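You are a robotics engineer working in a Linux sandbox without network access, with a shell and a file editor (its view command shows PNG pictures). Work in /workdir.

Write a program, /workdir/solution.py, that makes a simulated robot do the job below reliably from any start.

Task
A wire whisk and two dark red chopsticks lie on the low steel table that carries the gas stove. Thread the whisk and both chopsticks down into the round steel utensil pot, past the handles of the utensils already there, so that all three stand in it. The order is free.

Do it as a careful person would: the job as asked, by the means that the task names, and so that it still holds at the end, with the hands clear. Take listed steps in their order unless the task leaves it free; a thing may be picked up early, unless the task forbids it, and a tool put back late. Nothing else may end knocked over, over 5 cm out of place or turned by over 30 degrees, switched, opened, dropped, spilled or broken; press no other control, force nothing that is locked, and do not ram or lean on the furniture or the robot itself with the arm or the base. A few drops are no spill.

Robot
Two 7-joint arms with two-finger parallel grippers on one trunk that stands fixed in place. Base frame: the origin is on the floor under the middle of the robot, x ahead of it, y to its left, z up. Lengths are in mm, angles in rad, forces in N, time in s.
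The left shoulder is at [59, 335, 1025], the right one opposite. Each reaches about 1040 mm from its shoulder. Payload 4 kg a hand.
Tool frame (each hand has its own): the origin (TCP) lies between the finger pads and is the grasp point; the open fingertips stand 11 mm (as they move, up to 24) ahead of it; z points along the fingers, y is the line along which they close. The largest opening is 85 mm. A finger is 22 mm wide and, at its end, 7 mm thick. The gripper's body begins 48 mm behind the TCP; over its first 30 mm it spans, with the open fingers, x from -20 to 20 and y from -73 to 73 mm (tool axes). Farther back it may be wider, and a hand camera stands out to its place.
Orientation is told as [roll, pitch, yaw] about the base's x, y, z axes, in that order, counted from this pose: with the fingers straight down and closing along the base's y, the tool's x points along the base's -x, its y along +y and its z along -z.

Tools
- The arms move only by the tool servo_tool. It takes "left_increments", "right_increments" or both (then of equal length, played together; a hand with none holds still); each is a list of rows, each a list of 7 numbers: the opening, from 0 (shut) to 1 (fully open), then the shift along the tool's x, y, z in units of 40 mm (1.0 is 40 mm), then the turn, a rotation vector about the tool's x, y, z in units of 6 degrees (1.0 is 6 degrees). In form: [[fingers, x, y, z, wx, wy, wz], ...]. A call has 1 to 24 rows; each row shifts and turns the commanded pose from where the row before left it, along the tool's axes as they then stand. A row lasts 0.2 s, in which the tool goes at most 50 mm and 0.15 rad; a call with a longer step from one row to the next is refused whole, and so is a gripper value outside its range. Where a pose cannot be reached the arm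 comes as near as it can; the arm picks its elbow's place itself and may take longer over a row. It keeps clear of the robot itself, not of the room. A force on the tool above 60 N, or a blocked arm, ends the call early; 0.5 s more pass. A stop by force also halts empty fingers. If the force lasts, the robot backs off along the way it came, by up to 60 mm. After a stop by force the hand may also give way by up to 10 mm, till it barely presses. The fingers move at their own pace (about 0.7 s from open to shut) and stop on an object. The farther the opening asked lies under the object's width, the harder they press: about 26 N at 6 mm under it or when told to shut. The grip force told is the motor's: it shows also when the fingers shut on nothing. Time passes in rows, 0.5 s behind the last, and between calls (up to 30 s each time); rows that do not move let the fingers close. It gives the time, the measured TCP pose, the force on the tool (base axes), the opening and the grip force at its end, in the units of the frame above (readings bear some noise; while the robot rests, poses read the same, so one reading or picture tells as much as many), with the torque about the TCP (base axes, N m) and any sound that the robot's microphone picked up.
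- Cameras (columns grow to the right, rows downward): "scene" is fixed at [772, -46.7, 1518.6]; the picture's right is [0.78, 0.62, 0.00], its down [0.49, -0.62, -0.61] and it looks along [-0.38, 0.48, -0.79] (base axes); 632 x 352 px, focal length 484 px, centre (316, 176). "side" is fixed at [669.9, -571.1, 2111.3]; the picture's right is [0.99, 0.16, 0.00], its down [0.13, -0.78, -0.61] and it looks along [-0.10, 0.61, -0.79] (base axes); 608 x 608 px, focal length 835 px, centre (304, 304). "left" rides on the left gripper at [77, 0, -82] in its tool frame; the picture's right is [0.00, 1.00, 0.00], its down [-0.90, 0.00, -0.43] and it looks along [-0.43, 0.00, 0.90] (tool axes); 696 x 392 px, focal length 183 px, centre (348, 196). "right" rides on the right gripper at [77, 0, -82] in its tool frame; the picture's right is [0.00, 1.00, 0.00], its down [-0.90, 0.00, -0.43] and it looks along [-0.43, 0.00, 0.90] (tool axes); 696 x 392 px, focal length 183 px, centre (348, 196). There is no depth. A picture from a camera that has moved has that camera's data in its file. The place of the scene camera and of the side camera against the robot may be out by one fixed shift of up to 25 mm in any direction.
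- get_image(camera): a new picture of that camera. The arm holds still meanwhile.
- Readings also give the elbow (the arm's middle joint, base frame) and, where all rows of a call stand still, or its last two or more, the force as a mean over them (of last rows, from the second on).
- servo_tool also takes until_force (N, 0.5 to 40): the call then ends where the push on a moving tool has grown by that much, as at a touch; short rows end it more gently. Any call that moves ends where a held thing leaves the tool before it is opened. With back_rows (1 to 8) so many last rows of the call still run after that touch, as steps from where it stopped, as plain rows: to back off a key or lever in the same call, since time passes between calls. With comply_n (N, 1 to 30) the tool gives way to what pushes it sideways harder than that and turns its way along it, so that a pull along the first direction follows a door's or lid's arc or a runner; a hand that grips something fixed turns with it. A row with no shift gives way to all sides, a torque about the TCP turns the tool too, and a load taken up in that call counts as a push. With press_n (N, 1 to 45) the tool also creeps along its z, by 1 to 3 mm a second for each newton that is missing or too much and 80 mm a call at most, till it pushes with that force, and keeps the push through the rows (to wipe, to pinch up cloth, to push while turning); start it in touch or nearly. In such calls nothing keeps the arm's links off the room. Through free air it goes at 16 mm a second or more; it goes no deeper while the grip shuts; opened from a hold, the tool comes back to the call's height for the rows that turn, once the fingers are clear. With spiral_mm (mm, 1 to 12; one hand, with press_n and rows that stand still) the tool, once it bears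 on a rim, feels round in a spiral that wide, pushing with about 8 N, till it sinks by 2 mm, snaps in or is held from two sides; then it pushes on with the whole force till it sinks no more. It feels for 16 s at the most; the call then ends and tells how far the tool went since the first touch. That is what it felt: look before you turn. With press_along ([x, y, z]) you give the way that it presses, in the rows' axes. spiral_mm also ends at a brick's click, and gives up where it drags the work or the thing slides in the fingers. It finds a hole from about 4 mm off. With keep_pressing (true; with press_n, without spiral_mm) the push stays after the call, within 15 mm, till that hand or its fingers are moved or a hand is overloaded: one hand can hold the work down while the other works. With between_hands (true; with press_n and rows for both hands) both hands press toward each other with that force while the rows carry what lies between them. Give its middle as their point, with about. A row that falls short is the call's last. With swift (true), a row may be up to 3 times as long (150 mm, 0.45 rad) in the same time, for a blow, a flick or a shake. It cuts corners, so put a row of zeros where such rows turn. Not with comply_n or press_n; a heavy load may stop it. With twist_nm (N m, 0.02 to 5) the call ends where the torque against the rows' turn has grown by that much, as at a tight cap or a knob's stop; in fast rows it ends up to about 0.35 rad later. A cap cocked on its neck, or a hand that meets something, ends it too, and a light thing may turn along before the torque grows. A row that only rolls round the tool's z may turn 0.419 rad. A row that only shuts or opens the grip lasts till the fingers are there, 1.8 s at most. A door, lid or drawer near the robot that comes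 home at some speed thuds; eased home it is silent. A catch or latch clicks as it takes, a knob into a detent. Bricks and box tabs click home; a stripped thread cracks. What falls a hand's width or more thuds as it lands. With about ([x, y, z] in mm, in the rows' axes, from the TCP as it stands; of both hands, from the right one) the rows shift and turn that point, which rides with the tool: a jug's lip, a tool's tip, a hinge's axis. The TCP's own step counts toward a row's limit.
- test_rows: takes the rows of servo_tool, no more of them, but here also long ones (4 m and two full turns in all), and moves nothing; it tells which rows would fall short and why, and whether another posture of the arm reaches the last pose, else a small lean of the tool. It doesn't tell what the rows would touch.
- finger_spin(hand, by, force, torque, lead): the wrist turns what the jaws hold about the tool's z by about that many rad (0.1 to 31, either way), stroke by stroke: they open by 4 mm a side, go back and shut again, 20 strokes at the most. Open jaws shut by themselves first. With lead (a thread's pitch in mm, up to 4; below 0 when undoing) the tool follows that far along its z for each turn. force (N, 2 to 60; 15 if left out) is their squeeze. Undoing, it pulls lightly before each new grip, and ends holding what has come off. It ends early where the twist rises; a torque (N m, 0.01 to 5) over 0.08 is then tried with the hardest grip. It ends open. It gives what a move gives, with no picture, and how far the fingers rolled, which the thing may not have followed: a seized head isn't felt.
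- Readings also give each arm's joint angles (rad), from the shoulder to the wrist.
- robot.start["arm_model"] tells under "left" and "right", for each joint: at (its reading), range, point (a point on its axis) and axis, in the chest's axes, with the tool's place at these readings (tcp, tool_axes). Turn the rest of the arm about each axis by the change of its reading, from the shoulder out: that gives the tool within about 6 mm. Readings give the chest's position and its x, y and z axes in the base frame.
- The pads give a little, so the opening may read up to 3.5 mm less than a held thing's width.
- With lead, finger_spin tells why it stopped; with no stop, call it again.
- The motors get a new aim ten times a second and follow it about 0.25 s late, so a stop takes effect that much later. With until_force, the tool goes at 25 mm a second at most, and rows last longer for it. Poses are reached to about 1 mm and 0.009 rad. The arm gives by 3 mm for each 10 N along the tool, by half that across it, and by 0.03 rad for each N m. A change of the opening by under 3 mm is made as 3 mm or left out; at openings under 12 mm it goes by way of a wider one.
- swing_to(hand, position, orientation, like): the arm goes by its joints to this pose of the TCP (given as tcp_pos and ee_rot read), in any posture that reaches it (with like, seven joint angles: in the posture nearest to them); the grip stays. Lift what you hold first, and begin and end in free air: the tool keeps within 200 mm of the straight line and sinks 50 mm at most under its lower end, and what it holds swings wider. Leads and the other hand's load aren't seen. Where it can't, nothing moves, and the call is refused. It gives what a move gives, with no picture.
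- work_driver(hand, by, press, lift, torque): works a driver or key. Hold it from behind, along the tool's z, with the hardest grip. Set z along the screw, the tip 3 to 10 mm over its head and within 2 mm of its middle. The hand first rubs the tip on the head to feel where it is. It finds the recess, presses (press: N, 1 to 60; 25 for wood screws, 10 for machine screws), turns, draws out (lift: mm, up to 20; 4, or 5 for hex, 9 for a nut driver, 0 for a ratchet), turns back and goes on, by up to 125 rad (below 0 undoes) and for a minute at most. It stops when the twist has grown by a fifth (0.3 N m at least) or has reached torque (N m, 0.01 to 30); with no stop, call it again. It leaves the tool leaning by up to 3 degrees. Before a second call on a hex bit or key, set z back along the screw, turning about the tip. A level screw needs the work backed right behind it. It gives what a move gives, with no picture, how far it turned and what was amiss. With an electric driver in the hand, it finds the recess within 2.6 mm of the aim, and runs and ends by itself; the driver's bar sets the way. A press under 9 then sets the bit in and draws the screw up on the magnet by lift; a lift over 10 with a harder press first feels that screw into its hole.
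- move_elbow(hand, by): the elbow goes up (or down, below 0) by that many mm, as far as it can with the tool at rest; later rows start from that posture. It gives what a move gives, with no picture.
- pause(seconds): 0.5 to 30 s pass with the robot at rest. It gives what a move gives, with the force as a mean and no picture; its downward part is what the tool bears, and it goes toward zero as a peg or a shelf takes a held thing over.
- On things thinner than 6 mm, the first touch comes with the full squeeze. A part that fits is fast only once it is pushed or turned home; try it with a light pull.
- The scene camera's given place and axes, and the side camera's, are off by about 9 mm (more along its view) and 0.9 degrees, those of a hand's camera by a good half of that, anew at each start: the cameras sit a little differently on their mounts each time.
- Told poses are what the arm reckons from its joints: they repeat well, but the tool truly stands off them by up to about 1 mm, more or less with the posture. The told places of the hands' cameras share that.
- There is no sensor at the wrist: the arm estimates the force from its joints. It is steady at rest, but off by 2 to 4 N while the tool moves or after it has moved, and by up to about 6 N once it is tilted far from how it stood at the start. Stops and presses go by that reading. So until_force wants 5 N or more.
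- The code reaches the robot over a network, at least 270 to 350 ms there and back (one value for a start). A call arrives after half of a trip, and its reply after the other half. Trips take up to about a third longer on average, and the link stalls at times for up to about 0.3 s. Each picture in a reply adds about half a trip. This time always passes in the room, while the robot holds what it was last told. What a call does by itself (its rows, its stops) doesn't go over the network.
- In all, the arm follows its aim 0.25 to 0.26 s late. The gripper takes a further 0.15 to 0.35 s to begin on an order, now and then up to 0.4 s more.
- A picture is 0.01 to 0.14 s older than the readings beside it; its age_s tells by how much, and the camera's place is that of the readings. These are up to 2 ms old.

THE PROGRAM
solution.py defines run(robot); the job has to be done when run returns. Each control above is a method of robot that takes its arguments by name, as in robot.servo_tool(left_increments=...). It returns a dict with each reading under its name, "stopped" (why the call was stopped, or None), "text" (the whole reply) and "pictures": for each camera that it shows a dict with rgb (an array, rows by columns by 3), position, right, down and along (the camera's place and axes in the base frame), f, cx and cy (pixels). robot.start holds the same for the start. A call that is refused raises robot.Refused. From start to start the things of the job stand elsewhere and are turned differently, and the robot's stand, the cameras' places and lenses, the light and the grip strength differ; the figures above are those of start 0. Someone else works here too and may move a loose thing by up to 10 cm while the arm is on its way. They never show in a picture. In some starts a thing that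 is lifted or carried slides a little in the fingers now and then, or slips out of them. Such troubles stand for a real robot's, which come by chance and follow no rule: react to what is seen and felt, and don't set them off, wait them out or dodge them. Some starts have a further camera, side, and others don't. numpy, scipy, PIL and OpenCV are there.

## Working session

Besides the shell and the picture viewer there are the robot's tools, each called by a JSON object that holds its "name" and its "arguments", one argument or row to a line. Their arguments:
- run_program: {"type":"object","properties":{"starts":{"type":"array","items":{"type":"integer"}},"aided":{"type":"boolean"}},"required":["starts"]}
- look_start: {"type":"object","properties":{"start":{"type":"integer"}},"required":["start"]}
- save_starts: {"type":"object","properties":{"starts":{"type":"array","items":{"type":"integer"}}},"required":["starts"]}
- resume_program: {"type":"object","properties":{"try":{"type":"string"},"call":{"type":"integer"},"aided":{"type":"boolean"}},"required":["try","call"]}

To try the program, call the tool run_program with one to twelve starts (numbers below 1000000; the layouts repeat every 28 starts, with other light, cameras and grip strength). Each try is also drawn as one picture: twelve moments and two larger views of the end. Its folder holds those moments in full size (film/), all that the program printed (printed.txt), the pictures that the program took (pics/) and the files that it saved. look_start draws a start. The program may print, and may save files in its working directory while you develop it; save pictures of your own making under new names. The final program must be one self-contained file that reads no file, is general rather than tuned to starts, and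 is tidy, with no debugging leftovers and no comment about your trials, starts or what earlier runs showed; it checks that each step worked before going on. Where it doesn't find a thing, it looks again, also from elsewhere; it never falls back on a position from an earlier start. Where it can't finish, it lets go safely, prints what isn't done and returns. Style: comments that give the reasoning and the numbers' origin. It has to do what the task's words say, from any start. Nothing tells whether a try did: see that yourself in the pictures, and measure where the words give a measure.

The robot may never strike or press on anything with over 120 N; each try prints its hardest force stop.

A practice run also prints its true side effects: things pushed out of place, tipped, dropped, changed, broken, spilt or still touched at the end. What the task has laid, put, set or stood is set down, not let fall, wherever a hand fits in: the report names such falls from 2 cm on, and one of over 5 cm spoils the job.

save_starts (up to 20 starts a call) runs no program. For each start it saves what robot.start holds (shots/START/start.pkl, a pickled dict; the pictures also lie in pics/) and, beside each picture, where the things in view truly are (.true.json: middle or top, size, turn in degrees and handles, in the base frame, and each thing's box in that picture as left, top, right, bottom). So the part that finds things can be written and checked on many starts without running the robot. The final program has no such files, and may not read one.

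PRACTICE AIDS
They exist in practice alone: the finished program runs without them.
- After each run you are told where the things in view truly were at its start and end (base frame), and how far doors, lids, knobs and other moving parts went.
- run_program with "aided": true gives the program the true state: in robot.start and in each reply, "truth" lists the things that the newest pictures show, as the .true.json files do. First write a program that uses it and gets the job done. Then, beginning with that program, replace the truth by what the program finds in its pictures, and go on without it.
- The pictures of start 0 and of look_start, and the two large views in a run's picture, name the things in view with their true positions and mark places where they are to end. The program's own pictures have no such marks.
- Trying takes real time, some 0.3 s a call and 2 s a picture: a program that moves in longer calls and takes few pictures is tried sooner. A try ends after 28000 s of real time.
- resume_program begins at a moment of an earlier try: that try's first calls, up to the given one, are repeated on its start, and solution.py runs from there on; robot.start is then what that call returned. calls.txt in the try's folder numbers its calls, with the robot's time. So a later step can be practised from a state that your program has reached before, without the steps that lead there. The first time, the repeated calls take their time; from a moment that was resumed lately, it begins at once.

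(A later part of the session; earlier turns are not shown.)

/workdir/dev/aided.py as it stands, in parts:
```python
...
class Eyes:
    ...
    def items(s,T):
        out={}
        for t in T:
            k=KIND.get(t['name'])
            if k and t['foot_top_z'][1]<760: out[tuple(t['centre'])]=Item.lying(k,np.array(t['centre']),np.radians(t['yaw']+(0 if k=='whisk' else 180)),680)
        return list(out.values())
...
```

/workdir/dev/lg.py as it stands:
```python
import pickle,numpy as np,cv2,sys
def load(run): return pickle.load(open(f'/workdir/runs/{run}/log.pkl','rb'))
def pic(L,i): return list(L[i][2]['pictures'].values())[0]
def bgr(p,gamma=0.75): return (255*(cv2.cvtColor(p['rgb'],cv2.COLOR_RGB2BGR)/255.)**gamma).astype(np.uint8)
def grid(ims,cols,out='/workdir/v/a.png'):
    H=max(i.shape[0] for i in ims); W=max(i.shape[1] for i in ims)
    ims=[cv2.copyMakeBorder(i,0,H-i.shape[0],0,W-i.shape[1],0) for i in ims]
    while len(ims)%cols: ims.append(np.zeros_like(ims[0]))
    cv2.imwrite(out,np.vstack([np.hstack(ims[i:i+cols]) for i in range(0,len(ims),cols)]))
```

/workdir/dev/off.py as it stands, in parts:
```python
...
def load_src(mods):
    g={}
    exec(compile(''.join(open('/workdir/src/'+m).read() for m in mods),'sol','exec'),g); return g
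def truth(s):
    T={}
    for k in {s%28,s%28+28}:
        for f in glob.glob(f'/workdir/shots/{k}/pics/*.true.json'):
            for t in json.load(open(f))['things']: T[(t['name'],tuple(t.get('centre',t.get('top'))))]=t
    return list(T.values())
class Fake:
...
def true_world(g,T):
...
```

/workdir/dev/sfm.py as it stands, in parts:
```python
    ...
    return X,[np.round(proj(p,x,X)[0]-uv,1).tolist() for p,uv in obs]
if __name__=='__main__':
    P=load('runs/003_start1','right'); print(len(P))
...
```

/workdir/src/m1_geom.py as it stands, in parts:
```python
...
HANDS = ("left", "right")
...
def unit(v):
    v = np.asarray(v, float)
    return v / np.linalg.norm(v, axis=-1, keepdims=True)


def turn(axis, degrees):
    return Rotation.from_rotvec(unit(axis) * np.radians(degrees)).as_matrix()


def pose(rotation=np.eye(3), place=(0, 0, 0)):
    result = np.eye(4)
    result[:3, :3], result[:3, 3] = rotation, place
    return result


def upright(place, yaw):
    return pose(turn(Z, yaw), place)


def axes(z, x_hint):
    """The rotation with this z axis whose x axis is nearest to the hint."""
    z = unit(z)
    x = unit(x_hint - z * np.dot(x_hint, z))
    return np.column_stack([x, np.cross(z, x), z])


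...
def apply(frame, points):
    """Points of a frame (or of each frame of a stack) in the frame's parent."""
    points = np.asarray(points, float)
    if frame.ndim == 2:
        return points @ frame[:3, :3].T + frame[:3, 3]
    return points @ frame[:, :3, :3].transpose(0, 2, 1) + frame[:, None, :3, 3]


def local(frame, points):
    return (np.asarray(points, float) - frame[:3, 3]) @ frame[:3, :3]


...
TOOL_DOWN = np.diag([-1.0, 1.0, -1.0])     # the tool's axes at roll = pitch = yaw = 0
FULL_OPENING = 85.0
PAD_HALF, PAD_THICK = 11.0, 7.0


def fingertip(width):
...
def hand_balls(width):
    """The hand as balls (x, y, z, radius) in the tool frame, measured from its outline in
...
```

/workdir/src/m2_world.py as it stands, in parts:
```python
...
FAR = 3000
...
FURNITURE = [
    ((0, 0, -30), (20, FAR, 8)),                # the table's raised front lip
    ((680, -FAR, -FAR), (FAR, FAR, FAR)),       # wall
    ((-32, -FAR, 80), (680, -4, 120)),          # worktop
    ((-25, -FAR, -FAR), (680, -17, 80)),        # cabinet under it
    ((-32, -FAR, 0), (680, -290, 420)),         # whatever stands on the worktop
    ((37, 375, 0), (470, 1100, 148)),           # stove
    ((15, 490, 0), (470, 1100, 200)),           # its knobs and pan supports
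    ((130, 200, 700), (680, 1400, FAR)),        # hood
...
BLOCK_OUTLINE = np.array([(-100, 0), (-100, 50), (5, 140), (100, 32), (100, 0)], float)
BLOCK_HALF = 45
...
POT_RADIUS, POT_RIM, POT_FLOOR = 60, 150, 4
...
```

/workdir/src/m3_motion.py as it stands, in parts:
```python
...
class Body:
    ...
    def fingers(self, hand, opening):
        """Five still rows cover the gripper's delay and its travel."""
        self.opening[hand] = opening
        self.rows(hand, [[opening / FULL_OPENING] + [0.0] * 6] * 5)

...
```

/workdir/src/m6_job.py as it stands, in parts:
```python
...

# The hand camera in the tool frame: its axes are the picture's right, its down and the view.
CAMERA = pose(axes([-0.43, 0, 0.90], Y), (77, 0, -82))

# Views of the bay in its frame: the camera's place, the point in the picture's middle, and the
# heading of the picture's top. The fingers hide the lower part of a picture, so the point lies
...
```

```bash
cd /workdir; for s in 3 5 6 8 11 13 17; do echo "== $s"; grep -v "truth\|views" runs/012_start$s/trace.txt | sed 's/   in hand //; s/pitch/p/; s/ tip \[[^]]*\]//; s/left \([0-9]*\).*/L\1/; s/, /,/g' | awk '/^>/||/Setb/{printf "\n%s |",$0; next}{printf " %s |",$0}' | cut -c1-420; echo; done
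```

```text
== 3

> pick ('wh',[[46,314],[334,288]]) right #67 |
Setback: the fingers shut to 0.0 mm on the whisk |
> recover #78 |
> pick ('wh',[[58,263],[342,213]]) right #97 | #107 p -15.8 yaw -4.5 dc [0,0,6] w 43.2 | #113 p -15.2 yaw -5.0 dc [0,0,1] w 43.2 | L14 | #117 p -15.5 yaw -5.0 dc [0,1,0] w 43.2 |
> pick ('ch',[[240,130],[20,130]]) L | #150 p 18.9 yaw -0.2 dc [0,0,-1] w 6.1 | #157 p 19.0 yaw -0.3 dc [1,0,0] w 6.1 | L13 | #161 p 17.5 yaw -0.3 dc [0,0,-2] w 6.1 |
> nudge ('ch',[[318,52],[100,26]]) right #172 |
> pick ('ch',[[318,66],[98,78]]) L | #216 p 29.6 yaw 0.0 dc [-1,0,-1] w 6.1 | #223 p 29.7 yaw -0.0 dc [1,0,0] w 6.1 | L12 | #227 p 28.4 yaw -0.5 dc [1,-1,-2] w 6.1 |

== 5

> pick ('wh',[[36,230],[324,230]]) L | #87 p -5.5 yaw -3.1 dc [-1,3,-5] w 41.6 | #93 p -5.7 yaw -2.6 dc [0,1,1] w 41.6 | L12 | #97 p -5.7 yaw -3.2 dc [0,1,0] w 41.6 |
> pick ('ch',[[38,291],[252,345]]) L | #129 p 39.4 yaw -1.2 dc [1,-1,0] w 6.0 | #133 p 39.0 yaw 0.2 dc [1,2,0] w 6.0 | #137 p 39.2 yaw 0.2 dc [-2,0,-1] w 6.0 | L11 | #141 p 38.9 yaw 0.3 dc [1,0,0] w 6.0 |
> nudge ('ch',[[240,50],[20,50]]) right #157 |
> pick ('ch',[[240,60],[24,102]]) L | #200 p 28.5 yaw 0.7 dc [2,1,-1] w 6.0 | #205 p 28.7 yaw 0.5 dc [0,0,0] w 6.0 | L12 | #209 p 29.1 yaw 0.8 dc [0,0,0] w 6.0 |

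== 6

> pick ('wh',[[36,230],[324,230]]) right #75 |
Setback: the whisk is no longer where it was |
> recover #79 |
> pick ('wh',[[78,247],[364,287]]) right #95 |   #108 servo r t240 [758.1,-49.5,767.8] F [0,-1,0] w 21.6  stopped in row 5 (right hand): the held thing L |
Setback: the whisk slipped out |
> recover #109 |
> pick ('wh',[[75,245],[363,275]]) right #124 | #134 p -7.4 yaw 4.0 dc [-2,0,-6] w 43.2 | #139 p -5.2 yaw 3.6 dc [-4,-1,2] w 41.0 | #143 p -4.7 yaw 3.1 dc [0,1,0] w 41.0 | L12 | #147 p -5.3 yaw 3.3 dc [0,0,-1] w 41.0 |
> nudge ('ch',[[106,21],[326,37]]) right #167 |
> pick ('ch',[[107,73],[325,51]]) right #190 | #202 p 29.5 yaw -0.2 dc [1,0,0] w 6.1 | #207 p 35.8 yaw 0.2 dc [-5,1,7] w 6.1 | #211 p 35.8 yaw 0.4 dc [0,0,0] w 6.1 | L13 | #215 p 35.5 yaw -0.2 dc [1,-1,0] w 6.1 |
> nudge ('ch',[[97,309],[315,343]]) right #231 |
> pick ('ch',[[101,282],[317,320]]) right #255 | #267 p -0.6 yaw -0.6 dc [0,-1,-1] w 6.1 | #272 p 2.2 yaw -0.5 dc [-1,0,4] w 6.1 | #276 p 1.6 yaw -0.8 dc [0,0,-1] w 6.1 | L13 | #280 p 1.8 yaw -0.2 dc [0,1,0] w 6.1 |

== 8

> nudge ('wh',[[339,322],[51,338]]) right #76 |
> pick ('wh',[[320,235],[56,353]]) L | #117 p 5.5 yaw -0.2 dc [0,-3,-6] w 41.0 |
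Setback: no clear way for the L |
> recover #117 |
> pick ('wh',[[291,199],[21,303]]) L | #139 p 27.4 yaw -8.9 dc [2,1,-1] w 42.5 | #146 p 28.0 yaw -8.6 dc [0,1,0] w 42.5 | L12 | #150 p 27.6 yaw -8.1 dc [-1,0,0] w 42.5 |
> pick ('ch',[[240,130],[20,130]]) L | #176 p 25.7 yaw -0.2 dc [3,-1,-5] w 6.1 | #183 p 25.2 yaw 0.4 dc [1,1,0] w 6.1 | L12 | #187 p 25.2 yaw 0.4 dc [-1,0,-1] w 6.1 |
> nudge ('ch',[[68,51],[288,35]]) right #206 |
> pick ('ch',[[126,86],[346,70]]) L | #248 p 29.0 yaw 0.1 dc [1,0,-1] w 6.1 | #255 p 29.4 yaw -0.3 dc [-2,-1,0] w 6.1 | L12 | #259 p 29.4 yaw -0.2 dc [1,0,1] w 6.1 |

== 11

> pick ('wh',[[18,277],[302,327]]) L | #86 p -4.8 yaw -2.4 dc [-3,2,-2] w 41.2 | #91 p -0.6 yaw -2.7 dc [-5,0,5] w 38.4 | #95 p -1.0 yaw -2.8 dc [-1,1,0] w 38.4 | L6 | #99 p -0.2 yaw -1.6 dc [-6,-1,1] w 36.1 |
> pick ('ch',[[240,130],[20,130]]) L | #127 p 23.1 yaw -0.4 dc [5,-1,-8] w 5.9 | #135 p 22.4 yaw 0.1 dc [1,1,-1] w 5.9 | L12 | #139 p 22.4 yaw 0.0 dc [0,0,0] w 5.9 |
> nudge ('ch',[[42,9],[260,43]]) L |
> pick ('ch',[[39,81],[259,61]]) L | #189 p 29.5 yaw 0.0 dc [0,0,-1] w 5.9 | #196 p 31.1 yaw -0.0 dc [-1,0,2] w 5.9 | #200 p 31.5 yaw 0.6 dc [0,1,1] w 5.9 | L12 | #204 p 30.4 yaw 0.1 dc [1,-1,-1] w 5.9 |

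== 13

> pick ('wh',[[275,266],[-5,340]]) right #75 | #86 p 4.5 yaw 0.5 dc [1,-2,-6] w 41.2 | #92 p 6.2 yaw -0.5 dc [-4,-1,0] w 40.0 | #96 p 6.2 yaw -0.5 dc [-1,1,0] w 40.0 | L11 | #100 p 5.5 yaw 0.1 dc [0,0,0] w 40.0 |
> pick ('ch',[[240,130],[20,130]]) right #118 | #129 p 19.1 yaw 0.7 dc [0,1,-1] w 6.0 | #134 p 18.7 yaw -0.6 dc [-1,-2,-1] w 6.0 | #138 p 19.4 yaw -0.3 dc [0,0,1] w 6.0 | L13 | #142 p 18.5 yaw -0.3 dc [0,0,-1] w 6.0 |
> nudge ('ch',[[23,-14],[207,106]]) right #157 |
> pick ('ch',[[23,-12],[175,146]]) right #181 | #196 p 14.0 yaw -0.5 dc [-1,-1,5] w 6.0 | #201 p 14.0 yaw -0.4 dc [1,0,0] w 6.0 | L13 | #205 p 13.8 yaw -0.5 dc [-1,0,0] w 6.0 |

== 17

> pick ('wh',[[21,355],[303,290]]) right #60 | #69 p 32.1 yaw -2.9 dc [1,2,-2] w 42.0 | #73 p 34.1 yaw -2.4 dc [-2,-1,1] w 42.0 | #77 p 34.1 yaw -2.7 dc [0,1,0] w 42.0 | L9 | #81 p 33.1 yaw -2.2 dc [-3,0,-1] w 40.7 |
> pick ('ch',[[240,130],[20,130]]) right #101 | #113 p -0.7 yaw -0.4 dc [0,0,-1] w 6.0 | #120 p 0.6 yaw 0.9 dc [0,2,2] w 6.0 | #124 p 0.8 yaw 0.7 dc [1,0,0] w 6.0 | L13 | #128 p 0.8 yaw 0.1 dc [1,-1,0] w 6.0 |
> nudge ('ch',[[397,60],[179,26]]) right #148 |
> pick ('ch',[[396,62],[177,81]]) right #174 | #185 p 19.6 yaw 0.2 dc [0,1,0] w 6.0 | #190 p 21.0 yaw -0.2 dc [1,-1,2] w 6.0 | #194 p 21.2 yaw 0.3 dc [-1,1,0] w 6.0 | L13 | #198 p 20.6 yaw 0.0 dc [2,0,0] w 6.0 |
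```

```bash
cd /workdir/dev; python3 - <<'EOF'
from lg import *
ims=[]
for run,idx in [('012_start3',[107,113,150,157]),('012_start5',[87,93,129,133]),('012_start8',[139,146,183,255]),('012_start17',[69,73,120,190])]:
    L=load(run)
    for i in idx:
        j=i-1
        while list(L[j][2]['pictures'])[0] not in('left','right'): j-=1
        ims.append(bgr(pic(L,j))[:270,188:508])
grid(ims,4)
EOF
```

```text
(no output)
```

View /workdir/v/a.png

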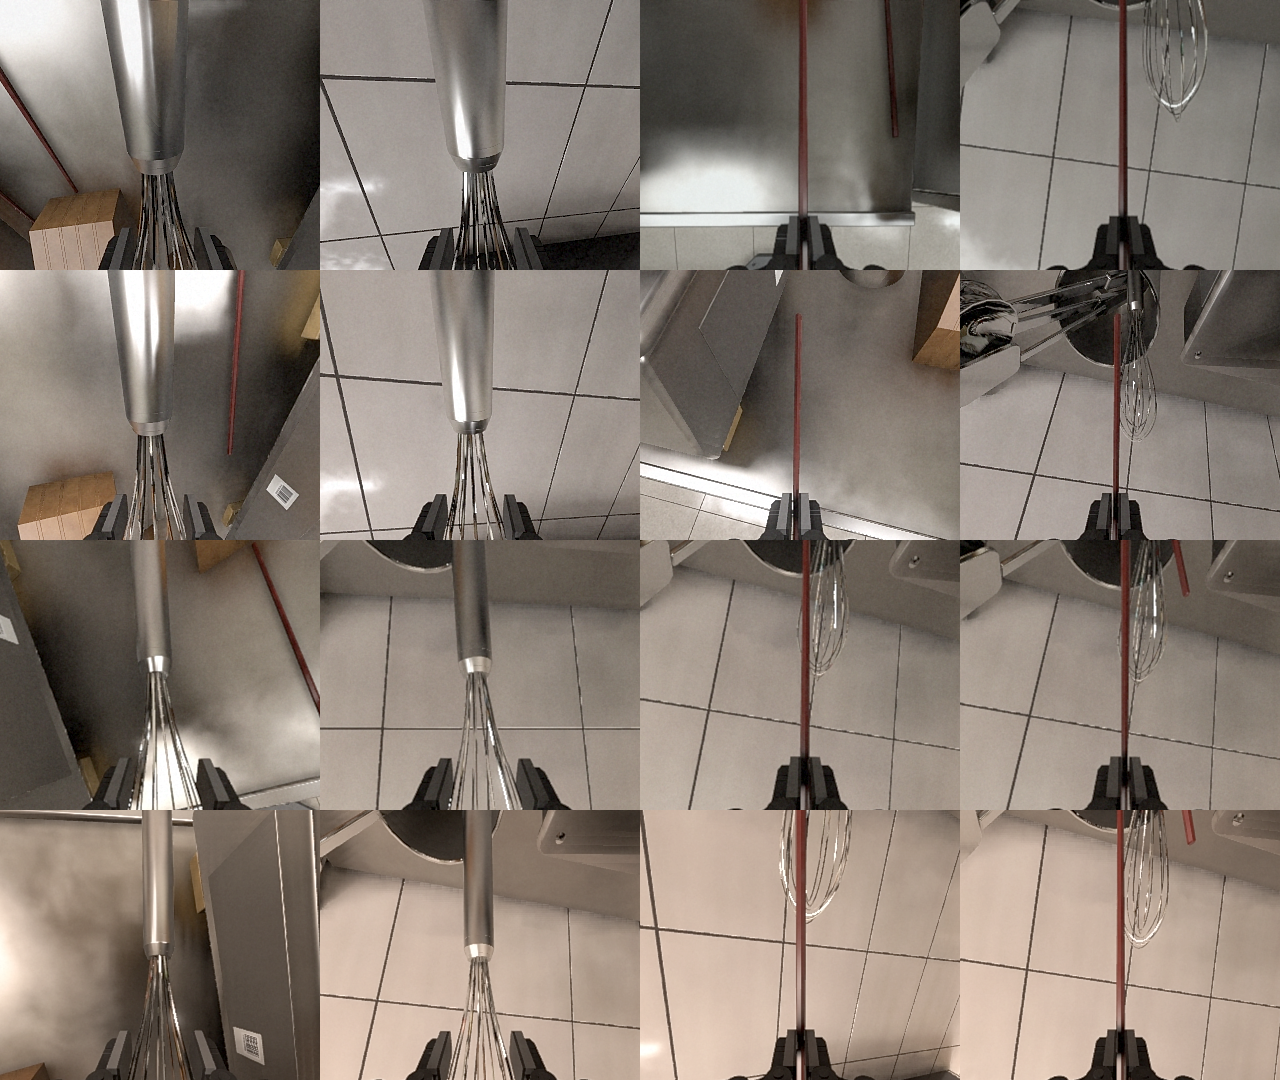

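```bash
cd /workdir; cat > src/m5a_view.py <<'EOF'


# ---------------------------------------------------------------- pictures

def finger_mask(shape, width):
    """True where a hand camera sees past its own fingers, whose outline is that of the
    collision model with a little to spare."""
    mask = np.ones(shape, np.uint8)
    balls = hand_balls(width)[:31]
    points = local(CAMERA, balls[:, :3])
    for side in (-1, 1):
        finger = (balls[:, 1] * side > 0) & (balls[:, 3] < 10)
        for part in (slice(0, 6), slice(4, 14)):
            rims = points[finger][part, None] + balls[finger, 3][part, None, None] * 1.5 * np.r_[np.eye(3), -np.eye(3)]
            pixels = rims[..., :2] / np.maximum(rims[..., 2:], 20) * 183 + [shape[1] / 2, shape[0] / 2]
            cv2.fillConvexPoly(mask, cv2.convexHull(pixels.reshape(-1, 2).astype(np.int32)), 0)
    mask[int(shape[0] * 0.84):] = 0         # the palm
    return mask > 0


class View:
    """A picture and where it was taken from."""

    def __init__(self, picture, width=None):
        self.rgb = np.asarray(picture["rgb"], np.uint8)
        self.told = pose(axes(picture["along"], np.array(picture["right"])), picture["position"])
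        self.pose = self.told
        self.focal, self.centre = picture["f"], np.array([picture["cx"], picture["cy"]]) - 0.5
        shape = self.rgb.shape[:2]
        self.free = np.ones(shape, bool) if width is None else finger_mask(shape, width)
        # On the logarithm, an edge in the shade counts as much as one in the light.
        self.log = np.log(self.rgb.astype(np.float32) + 12)
        self.grey = self.log.mean(2)
        self.fields = {}

    def pixels(self, points):
        seen = local(self.pose, points)
        depth = np.where(seen[..., 2:] > 20, seen[..., 2:], np.nan)
        return np.nan_to_num(seen[..., :2] / depth * self.focal + self.centre, nan=-99)

    def sample(self, image, pixels):
        """An image's values between its pixels, zero outside it."""
        flat = pixels.reshape(-1, 2).astype(np.float32)
        block = np.r_[flat, np.zeros((-len(flat) % 1024, 2), np.float32)].reshape(-1, 1024, 2)
        values = cv2.remap(image, block, None, cv2.INTER_LINEAR)
        return values.reshape(-1, *image.shape[2:])[:len(flat)].reshape(pixels.shape[:-1] + image.shape[2:])

    def sees(self, points):
        return self.sample(self.free.astype(np.float32), self.pixels(points)) > 0.99

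    def edges(self, blur):
        if blur not in self.fields:
            self.fields[blur] = cv2.GaussianBlur(edge_field(self.log) * self.free[..., None], (0, 0), blur)
        return self.fields[blur]

    def support(self, points, directions, blur):
        """For each point, how clearly an edge runs through it in its direction, up to 1."""
        pixels = self.pixels(points)
        run = self.pixels(points + directions) - pixels
        angle = 2 * np.arctan2(run[..., 1], run[..., 0])
        field = self.sample(self.edges(blur), pixels)
        return field[..., 0] * np.cos(angle) + field[..., 1] * np.sin(angle)


def edge_field(image):
    """Edges of a colour image as (cos, sin) of twice their direction, which makes dark-to-light
    and light-to-dark alike. The length tends to 1 for a step well over the grain."""
    smooth = cv2.GaussianBlur(image, (0, 0), 0.8)
    gx, gy = (cv2.Sobel(smooth, cv2.CV_32F, dx, 1 - dx, scale=1 / 8) for dx in (1, 0))
    field = np.dstack([(gy * gy - gx * gx).mean(2), (-2 * gx * gy).mean(2)])
    slope = np.sqrt((gx * gx + gy * gy).mean(2))[..., None]
    return field / (slope * (slope + 0.06) + 1e-6)


def mount_error(views):
    """How a hand camera really sits against its told place, as a pose in its own frame. The arm's
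    poses are good to 1 mm, so the right mount is the one under which the rays to features
    shared by two pictures meet."""
    sift, features = cv2.SIFT_create(contrastThreshold=0.015, enable_precise_upscale=True), []
    for view in views:
        spots, looks = sift.detectAndCompute(cv2.cvtColor(view.rgb, cv2.COLOR_RGB2GRAY), view.free.astype(np.uint8))
        if len(spots) > 10:
            rays = np.c_[(np.array([spot.pt for spot in spots]) - view.centre) / view.focal, np.ones(len(spots))]
            features.append((view, rays, np.sqrt(looks / (looks.sum(1, keepdims=True) + 1e-9))))

    def mount(x):
        return pose(Rotation.from_rotvec(x[:3] * 0.01).as_matrix(), x[3:] * 4)    # in usual errors

    def misses(x, a, b, rays_a, rays_b):
        between = np.linalg.inv(a.told @ mount(x)) @ b.told @ mount(x)
        essential = np.cross(np.eye(3), unit(between[:3, 3])) @ between[:3, :3]
        line_a, line_b = rays_b @ essential.T, rays_a @ essential
        return a.focal * (rays_a * line_a).sum(1) / np.sqrt((line_a[:, :2] ** 2 + line_b[:, :2] ** 2).sum(1))

    x, pairs = np.zeros(6), []
    for (a, rays_a, looks_a), (b, rays_b, looks_b) in itertools.combinations(features, 2):
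        found = [(m.queryIdx, m.trainIdx) for m, runner_up in cv2.BFMatcher().knnMatch(looks_a, looks_b, k=2)
                 if m.distance < 0.8 * runner_up.distance]
        if found and np.linalg.norm(a.told[:3, 3] - b.told[:3, 3]) > 30:
            rays = rays_a[[i for i, _ in found]], rays_b[[j for _, j in found]]
            near = abs(misses(x, a, b, *rays)) < 8
            pairs.append((a, b, rays[0][near], rays[1][near]))
    for scale in (2, 0.7, 0.3):         # px; gleams move between views and must not count
        x = optimize.least_squares(lambda x: np.concatenate([misses(x, *pair) for pair in pairs] + [0.3 * x]),
                                   x, loss="cauchy", f_scale=scale).x
    return mount(x)
EOF
python3 - <<'EOF'
p='/workdir/src/m6_job.py'; s=open(p).read()
i=s.index('# The hand camera in the tool frame'); j=s.index('# Views of the bay')
cam=s[i:j]; s=s[:i]+s[j:]; open(p,'w').write(s)
p='/workdir/src/m1_geom.py'; s=open(p).read()
s=s.replace('PAD_HALF, PAD_THICK = 11.0, 7.0\n','PAD_HALF, PAD_THICK = 11.0, 7.0\n\n'+cam.rstrip()+'\n'); open(p,'w').write(s)
EOF
cat > dev/data.py <<'EOF'
from off import *
from lg import *
import os
G=load_src(['m1_geom.py','m2_world.py','m3_motion.py','m4_plan.py','m5a_view.py']+[m for m in ['m5b_room.py','m5c_items.py'] if os.path.exists('/workdir/src/'+m)]); globals().update(G)
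RUNS=['009_start1','011_start2','011_start3','011_start4','012_start3','012_start5','012_start6','012_start8','012_start11','012_start13','012_start17']
def views(run):
    L=load(run); out=[]; last=L[0][2]
    for i,(n,kw,rep) in enumerate(L):
        if 'left_tcp_pos' in rep: last=rep
        for c,p in rep.get('pictures',{}).items():
            v=View(p,last[c+'_width'] if c in HANDS else None); v.cam=c; v.i=i; v.truth=rep.get('truth'); v.reading=last
            if c in HANDS:
                v.width=last[c+'_width']; v.tool=pose(Rotation.from_euler('xyz',last[c+'_ee_rot']).as_matrix()@TOOL_DOWN,last[c+'_tcp_pos'])
            out.append(v)
    return out
def world(run): return true_world(G,truth(int(run.split('start')[1])))
def calibrated(run,redo=False):
    V=views(run); f=f'/workdir/v/mount_{run}.pkl'
    if redo or not os.path.exists(f):
        pickle.dump({h:mount_error([v for v in V if v.cam==h and v.width>80][:14]) for h in HANDS},open(f,'wb'))
    M=pickle.load(open(f,'rb'))
    for v in V:
        if v.cam in M: v.pose=v.told@M[v.cam]
    return V,M
def fm(M): return np.degrees(Rotation.from_matrix(M[:3,:3]).as_rotvec()).round(2).tolist(),M[:3,3].round(1).tolist()
EOF
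cd dev; python3 - <<'EOF'
from data import *
for run in RUNS[:7]:
    V,M=calibrated(run,True)
    for h in HANDS:
        W=[v for v in V if v.cam==h and v.width>80]; t=time.time(); m=mount_error(W[:8])
        print(run,h,len(W),fm(M[h]),fm(m),'%.1fs'%(time.time()-t))
V,M=calibrated(RUNS[3]); W=[v for v in V if v.cam=='right'][2:8]
ims=[]
for v in W:
    im=bgr({'rgb':v.rgb}); c,_=cv2.findContours((~v.free).astype(np.uint8),cv2.RETR_LIST,cv2.CHAIN_APPROX_NONE); cv2.drawContours(im,c,-1,(0,255,0),1); ims.append(im)
grid(ims,2)
EOF
```

```text
009_start1 left 9 ([-0.35, 0.03, 0.18], [-3.8, 2.7, -1.0]) ([-0.35, 0.03, 0.16], [-3.8, 2.7, -0.4]) 1.1s
009_start1 right 23 ([-0.41, 0.19, -0.18], [-0.0, -2.1, 12.5]) ([-0.51, 0.28, -0.03], [-1.2, -2.4, 12.1]) 0.9s
011_start2 left 7 ([0.31, -0.33, -0.27], [-2.7, -1.8, 1.0]) ([0.31, -0.33, -0.27], [-2.7, -1.8, 1.0]) 0.5s
011_start2 right 20 ([-0.23, 0.14, -0.02], [-1.2, -0.5, 3.1]) ([-0.14, 0.16, 0.01], [-1.1, 0.3, 3.5]) 0.6s
011_start3 left 7 ([-0.19, 0.24, 0.04], [-2.3, 1.8, 6.4]) ([-0.19, 0.24, 0.04], [-2.3, 1.8, 6.4]) 0.6s
011_start3 right 16 ([-0.27, 0.03, 0.34], [-2.6, -4.9, 1.0]) ([-0.32, -0.1, 0.28], [-1.8, -5.3, 0.7]) 0.7s
011_start4 left 17 ([-0.27, 0.01, 0.18], [1.2, -1.5, 7.9]) ([-0.28, 0.0, 0.21], [1.7, -0.8, 3.8]) 0.6s
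011_start4 right 10 ([0.53, 0.19, -0.43], [-1.2, -7.0, -8.4]) ([0.56, 0.11, -0.23], [0.1, -7.1, -6.1]) 0.9s
012_start3 left 11 ([-0.11, 0.28, -0.18], [-2.4, 2.4, 4.3]) ([-0.15, 0.28, -0.18], [-2.4, 2.3, 4.0]) 0.6s
012_start3 right 19 ([-0.16, 0.12, 0.56], [-4.1, -4.6, 1.5]) ([-0.15, 0.09, 0.54], [-4.3, -4.5, 0.7]) 0.6s
012_start5 left 20 ([0.05, -0.21, -0.13], [1.4, -3.2, -7.7]) ([-0.11, -0.43, -0.66], [3.2, -4.2, -8.7]) 0.8s
012_start5 right 10 ([0.01, 0.29, -0.12], [3.2, 1.2, 7.3]) ([0.01, 0.29, -0.15], [3.3, 1.1, 7.5]) 0.7s
012_start6 left 7 ([0.29, 0.04, 0.05], [-0.4, 2.3, -1.9]) ([0.29, 0.04, 0.05], [-0.4, 2.3, -1.9]) 0.7s
012_start6 right 32 ([0.42, 0.01, 0.13], [-1.7, -2.8, 1.4]) ([0.44, 0.01, 0.09], [-1.7, -2.8, 2.4]) 0.9s
```

View /workdir/v/a.png

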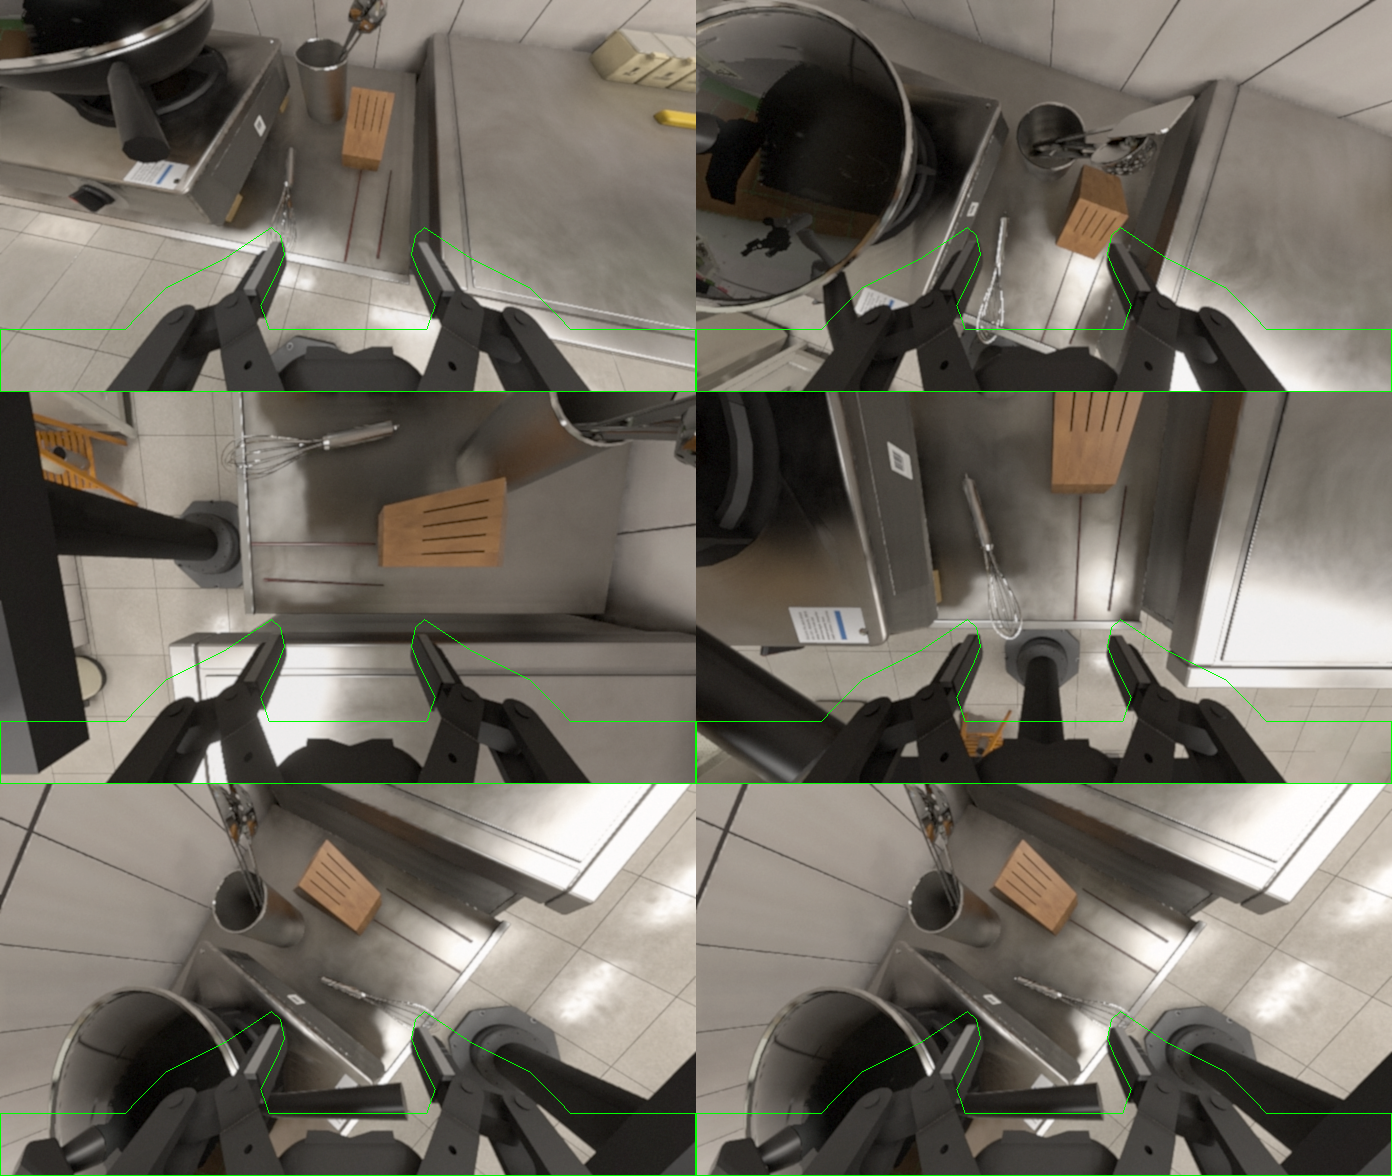

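```bash
cd /workdir/dev; cat > sweep.py <<'EOF'
from data import *
S=[]
for run in RUNS:
    V,M=calibrated(run); W=world(run); seen=[]
    for v in V:
        if v.cam in HANDS and v.width>80 and local(W.bay,v.pose[:3,3])[2]<520 and all(abs(v.pose-p).max()>5 for p in seen):
            seen.append(v.pose); v.pose=np.linalg.inv(W.bay)@v.pose; S.append(v)
print(len(S))
def sweep(name,fn,A,B,n=14):
    a,b=np.meshgrid(np.arange(*A,1.),np.arange(*B,1.)); t=np.linspace(0,1,n)
    P=fn(a[...,None],b[...,None],t); D=fn(a[...,None],b[...,None],t+1e-3)-P; D=unit(D)
    sc=sum(v.support(P,D,0.7).mean(-1) for v in S)/len(S)
    pk=np.argwhere((sc==ndimage.maximum_filter(sc,5))&(sc>0.55*sc.max()))
    print(name,sorted([(round(float(sc[i,j]),3),int(a[i,j]),int(b[i,j])) for i,j in pk],reverse=True)[:9])
    im=cv2.applyColorMap((255*np.clip(sc/sc.max(),0,1)).astype(np.uint8)[::-1],cv2.COLORMAP_INFERNO); im=cv2.resize(im,None,fx=3,fy=3,interpolation=0); cv2.putText(im,name,(2,12),0,.45,(255,255,255)); return im
st=lambda *c: np.stack(np.broadcast_arrays(*c),-1)
if __name__=='__main__':
    ims=[sweep('worktop y,z',lambda a,b,t:st(20+480*t,a,b),(-60,20),(-10,135)),
    sweep('stove y,z',lambda a,b,t:st(70+370*t,a,b),(355,410),(0,160)),
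    sweep('lip x,z',lambda a,b,t:st(a,20+340*t,b),(-15,35),(-40,20)),
    sweep('wfront x,z',lambda a,b,t:st(a,-30-270*t,b),(-50,25),(70,135)),
    sweep('sfront x,z',lambda a,b,t:st(a,390+130*t,b),(20,80),(20,160)),
    sweep('wall x,z',lambda a,b,t:st(a,20+380*t,b),(660,700),(-15,25)),
    sweep('sback x,z',lambda a,b,t:st(a,390+130*t,b),(440,490),(125,165)),
    sweep('pot r,z',lambda a,b,t:st(435+a*np.cos(t*6),265+a*np.sin(t*6),b),(45,75),(130,170),24),
    sweep('wok r,z',lambda a,b,t:st(265+a*np.cos(t*6),545+a*np.sin(t*6),b),(150,180),(255,295),40),
    sweep('bfront x,z',lambda a,b,t:st(a,95+80*t,b),(230,375),(-10,155),6)]
    H=max(i.shape[0] for i in ims); cv2.imwrite('/workdir/v/a.png',np.hstack([cv2.copyMakeBorder(i,0,H-i.shape[0],0,4,0) for i in ims[:5]+ims[-1:]]))
EOF
time python3 sweep.py
```

```text
132
worktop y,z [(0.459, -6, 117), (0.357, -50, 116), (0.287, 3, 0), (0.286, -5, 78)]
stove y,z [(0.373, 367, 149), (0.363, 375, 38), (0.33, 384, 133), (0.294, 380, 143), (0.256, 388, 0), (0.255, 386, 111), (0.218, 404, 90)]
lip x,z [(0.462, 15, 4), (0.423, 5, -18), (0.353, 2, 6)]
wfront x,z [(0.294, -1, 114), (0.25, 7, 125), (0.238, -29, 81), (0.219, -11, 100), (0.185, -32, 118)]
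sfront x,z [(0.242, 51, 156), (0.15, 20, 94), (0.148, 43, 142), (0.138, 75, 94), (0.134, 57, 140), (0.134, 24, 42)]
wall x,z [(0.158, 682, -3)]
sback x,z [(0.156, 462, 154), (0.135, 450, 159), (0.128, 440, 163), (0.091, 443, 150), (0.088, 469, 138), (0.088, 463, 138)]
pot r,z [(0.309, 58, 150)]
wok r,z [(0.115, 163, 264), (0.108, 159, 268), (0.098, 165, 275)]
bfront x,z [(0.496, 245, 49), (0.425, 244, 3), (0.36, 351, 140)]
real	0m25.955s
user	0m27.308s
sys	0m2.301s
```

View /workdir/v/a.png

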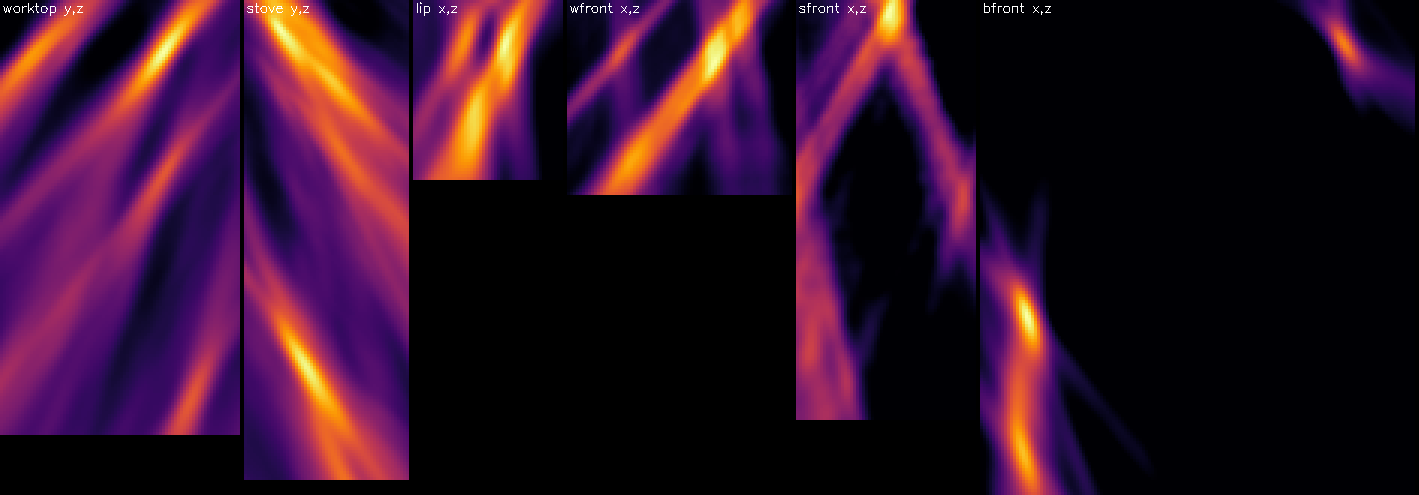

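```bash
cd /workdir; python3 - <<'EOF'
p='/workdir/src/m2_world.py'; s=open(p).read()
s=s.replace('''    ((37, 375, 0), (470, 1100, 148)),           # stove
''','''    ((37, 374, 0), (470, 1100, 148)),           # stove
    ((48, 366, 135), (470, 1100, 157)),         # its top plate
''').replace("((0, 0, -30), (20, FAR, 8)),  ","((0, 0, -30), (17, FAR, 7)),  ").replace("((-32, -FAR, 80), (680, -4, 120)),","((-32, -FAR, 78), (680, -5, 120)),")
open(p,'w').write(s)
p='/workdir/src/m5a_view.py'; s=open(p).read()
i=s.index('def finger_mask('); j=s.index('class View')
s=s[:i]+'''def finger_mask(shape, width):
    """True where a hand camera sees past its own fingers. Their outline was read from pictures,
    in px from the middle column, shut and open; it has 10 px to spare for the mount's error."""
    shut = np.array([(-5, 204), (32, 204), (52, 250), (115, 275), (260, 392), (-5, 392)])
    wide = np.array([(62, 222), (102, 222), (160, 285), (228, 295), (320, 392), (50, 392)])
    outline = shut + (wide - shut) * min(width / FULL_OPENING, 1)
    mask = np.ones(shape, np.uint8)
    for side in (-1, 1):
        cv2.fillPoly(mask, [(outline * [side, 1] + [shape[1] / 2, 0]).astype(np.int32)], 0)
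    mask[335:] = 0      # the palm
    return mask > 0


'''+s[j:]
open(p,'w').write(s)
EOF
cat > src/m5b_room.py <<'EOF'


# ---------------------------------------------------------------- finding the furniture

TABLE_HEIGHT = 680      # over the floor; only the first, rough search relies on it

# Edges that show clearly in pictures, in each shape's own frame.
BAY_EDGES = [
    ((-30, -6, 117), (650, -6, 117)), ((0, -50, 116), (650, -50, 116)),     # worktop: side, seam
    ((-30, -5, 78), (600, -5, 78)), ((-32, -450, 117), (-32, -6, 117)),     # lower side, front
    ((-1, -450, 116), (-1, -6, 116)),                                       # front seam
    ((0, 3, 0), (650, 3, 0)), ((680, 3, 0), (680, 400, 0)),                 # table: side, back
    ((2, 3, 5), (2, 600, 5)), ((15, 3, 4), (15, 375, 4)),                   # lip
    ((55, 367, 149), (460, 367, 149)), ((40, 375, 38), (460, 375, 38)),     # stove: side
    ((51, 370, 154), (51, 800, 154)), ((462, 370, 154), (462, 500, 154)),   # front, back
]
BLOCK_EDGES = [((x, -BLOCK_HALF, z), (x, BLOCK_HALF, z)) for x, z in BLOCK_OUTLINE[:3]] + [
    ((a[0], y, a[1]), (b[0], y, b[1])) for a, b in zip(BLOCK_OUTLINE, BLOCK_OUTLINE[1:4])
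    for y in (-BLOCK_HALF, BLOCK_HALF)]
RIM = [turn(Z, angle) @ [POT_RADIUS - 2, 0, POT_RIM] for angle in range(0, 361, 10)]
POT_EDGES = list(zip(RIM, RIM[1:]))


def edge_points(edges, spacing):
    """Points along edges, and the edges' directions there."""
    points, directions = [], []
    for a, b in np.array(edges, float):
        n = int(np.linalg.norm(b - a) / spacing) + 1
        points += [a + (b - a) * (i + 0.5) / n for i in range(n)]
        directions += [unit(b - a)] * n
    return np.array(points), np.array(directions)


def ground(frame, xs, ys, z):
    """A level grid of points, x down the rows and y along them."""
    return apply(frame, np.stack(np.broadcast_arrays(xs[:, None], ys, z), -1))


def rough_bay(views):
    """The bay's pose to about 15 mm, by trying all places and headings in front of the robot:
    the pictures are laid flat at each edge's height, where the edges must line up."""
    cell, reach = 8, 125                                     # reach: the longest edge, in cells
    xs, ys = np.arange(-1000, 2000, cell / 2), np.arange(-2000, 1700, cell / 2)
    points, directions = edge_points(BAY_EDGES, 40)
    levels = np.round(points[:, 2] / 38).astype(int)         # the edges lie near five heights
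    fields = []
    for level in range(5):
        grid, field = ground(pose(), xs, ys, TABLE_HEIGHT + 38 * level), 0
        for view in views:
            seen = cv2.erode(view.sees(grid).astype(np.float32), np.ones((7, 7)))
            field = field + edge_field(view.sample(view.log, view.pixels(grid))) * seen[..., None]
        fields.append(cv2.GaussianBlur(field, (0, 0), 2)[::2, ::2])
    rows, columns = np.subtract(fields[0].shape[:2], 2 * reach)
    best = -np.inf, None
    for yaw in np.arange(-90, 90, 1.5):
        cells = np.round(points @ turn(Z, yaw).T / cell).astype(int) + reach
        along_x = [f[..., 0] * -np.cos(np.radians(2 * yaw)) + f[..., 1] * np.sin(np.radians(2 * yaw)) for f in fields]
        score = sum(along_x[level][i:i + rows, j:j + columns] * (1 if direction[0] else -1)
                    for (i, j, _), level, direction in zip(cells, levels, directions))
        i, j = np.unravel_index(np.argmax(score), score.shape)
        if score[i, j] > best[0]:
            best = score[i, j], upright((xs[2 * (i + reach)], ys[2 * (j + reach)], TABLE_HEIGHT), yaw)
    return best[1], best[0] / len(points)
EOF
cd dev; cat > t_room.py <<'EOF'
from data import *
for s in map(int,sys.argv[1:]):
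    st=Fake(s).start; V=[View(p,st[c+'_width'] if c in HANDS else None) for c,p in st['pictures'].items() if c!='side']
    t=time.time(); bay,sc=rough_bay(V); E=np.linalg.inv(true_world(G,truth(s)).bay)@bay
    print(s,apply(E,[200,180,0]).round()[:2]-[200,180],'%.1f'%np.degrees(np.arctan2(E[1,0],E[0,0])),'sc %.2f'%sc,'%.1fs'%(time.time()-t),flush=True)
EOF
OMP_NUM_THREADS=1 python3 t_room.py $(seq 0 19) > /tmp/a.txt 2>&1 & OMP_NUM_THREADS=1 python3 t_room.py $(seq 20 39) > /tmp/b.txt 2>&1; wait; paste /tmp/a.txt /tmp/b.txt
```

```text
0 [-2. -5.] -0.0 sc 0.50 2.2s	20 [2. 8.] 0.0 sc 0.71 2.4s
1 [-4. 10.] 0.0 sc 0.61 2.2s	21 [4. 4.] 0.0 sc 0.63 2.2s
2 [ 1. -1.] -1.5 sc 0.63 2.2s	22 [ 4. 12.] 0.0 sc 0.65 2.1s
3 [ 2. 10.] 0.0 sc 0.56 2.2s	23 [ -4. -14.] 0.0 sc 0.68 2.2s
4 [-7.  3.] -1.5 sc 0.56 2.2s	24 [ 4. -6.] 0.0 sc 0.62 2.3s
5 [-4.  6.] 0.0 sc 0.65 2.1s	25 [-4.  0.] 0.0 sc 0.72 2.2s
6 [-1.  1.] 1.5 sc 0.58 2.2s	26 [-4.  2.] 0.0 sc 0.66 2.4s
7 [-6.  0.] 0.0 sc 0.66 2.2s	27 [ 7. -1.] 1.5 sc 0.56 2.2s
8 [-4.  0.] 0.0 sc 0.65 2.2s	28 [-3. 18.] -1.5 sc 0.46 2.2s
9 [-9. -1.] 1.5 sc 0.68 2.2s	29 [ -4. -22.] 0.0 sc 0.52 2.4s
10 [4. 2.] 0.0 sc 0.70 2.3s	30 [-4.  4.] 0.0 sc 0.67 2.1s
11 [-1. -5.] 1.5 sc 0.52 2.4s	31 [ 2. -6.] 0.0 sc 0.71 2.2s
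12 [-4.  2.] 0.0 sc 0.58 2.2s	32 [-4.  8.] 0.0 sc 0.65 2.2s
13 [-4.  4.] 0.0 sc 0.52 2.2s	33 [ 4. -2.] 0.0 sc 0.53 2.2s
14 [4. 2.] 0.0 sc 0.69 2.2s	34 [-1.  1.] 1.5 sc 0.70 2.2s
15 [-4. -4.] 0.0 sc 0.62 2.2s	35 [ 2. 32.] 0.0 sc 0.55 2.2s
16 [ 4. 12.] 0.0 sc 0.65 2.3s	36 [-4.  0.] 0.0 sc 0.68 2.2s
17 [4. 1.] 0.0 sc 0.51 2.3s	37 [4. 2.] 0.0 sc 0.61 2.1s
18 [4. 4.] 0.0 sc 0.64 2.2s	38 [4. 2.] 0.0 sc 0.71 2.2s
19 [-4. -8.] 0.0 sc 0.45 2.2s	39 [-7. -7.] -1.5 sc 0.54 2.2s
```

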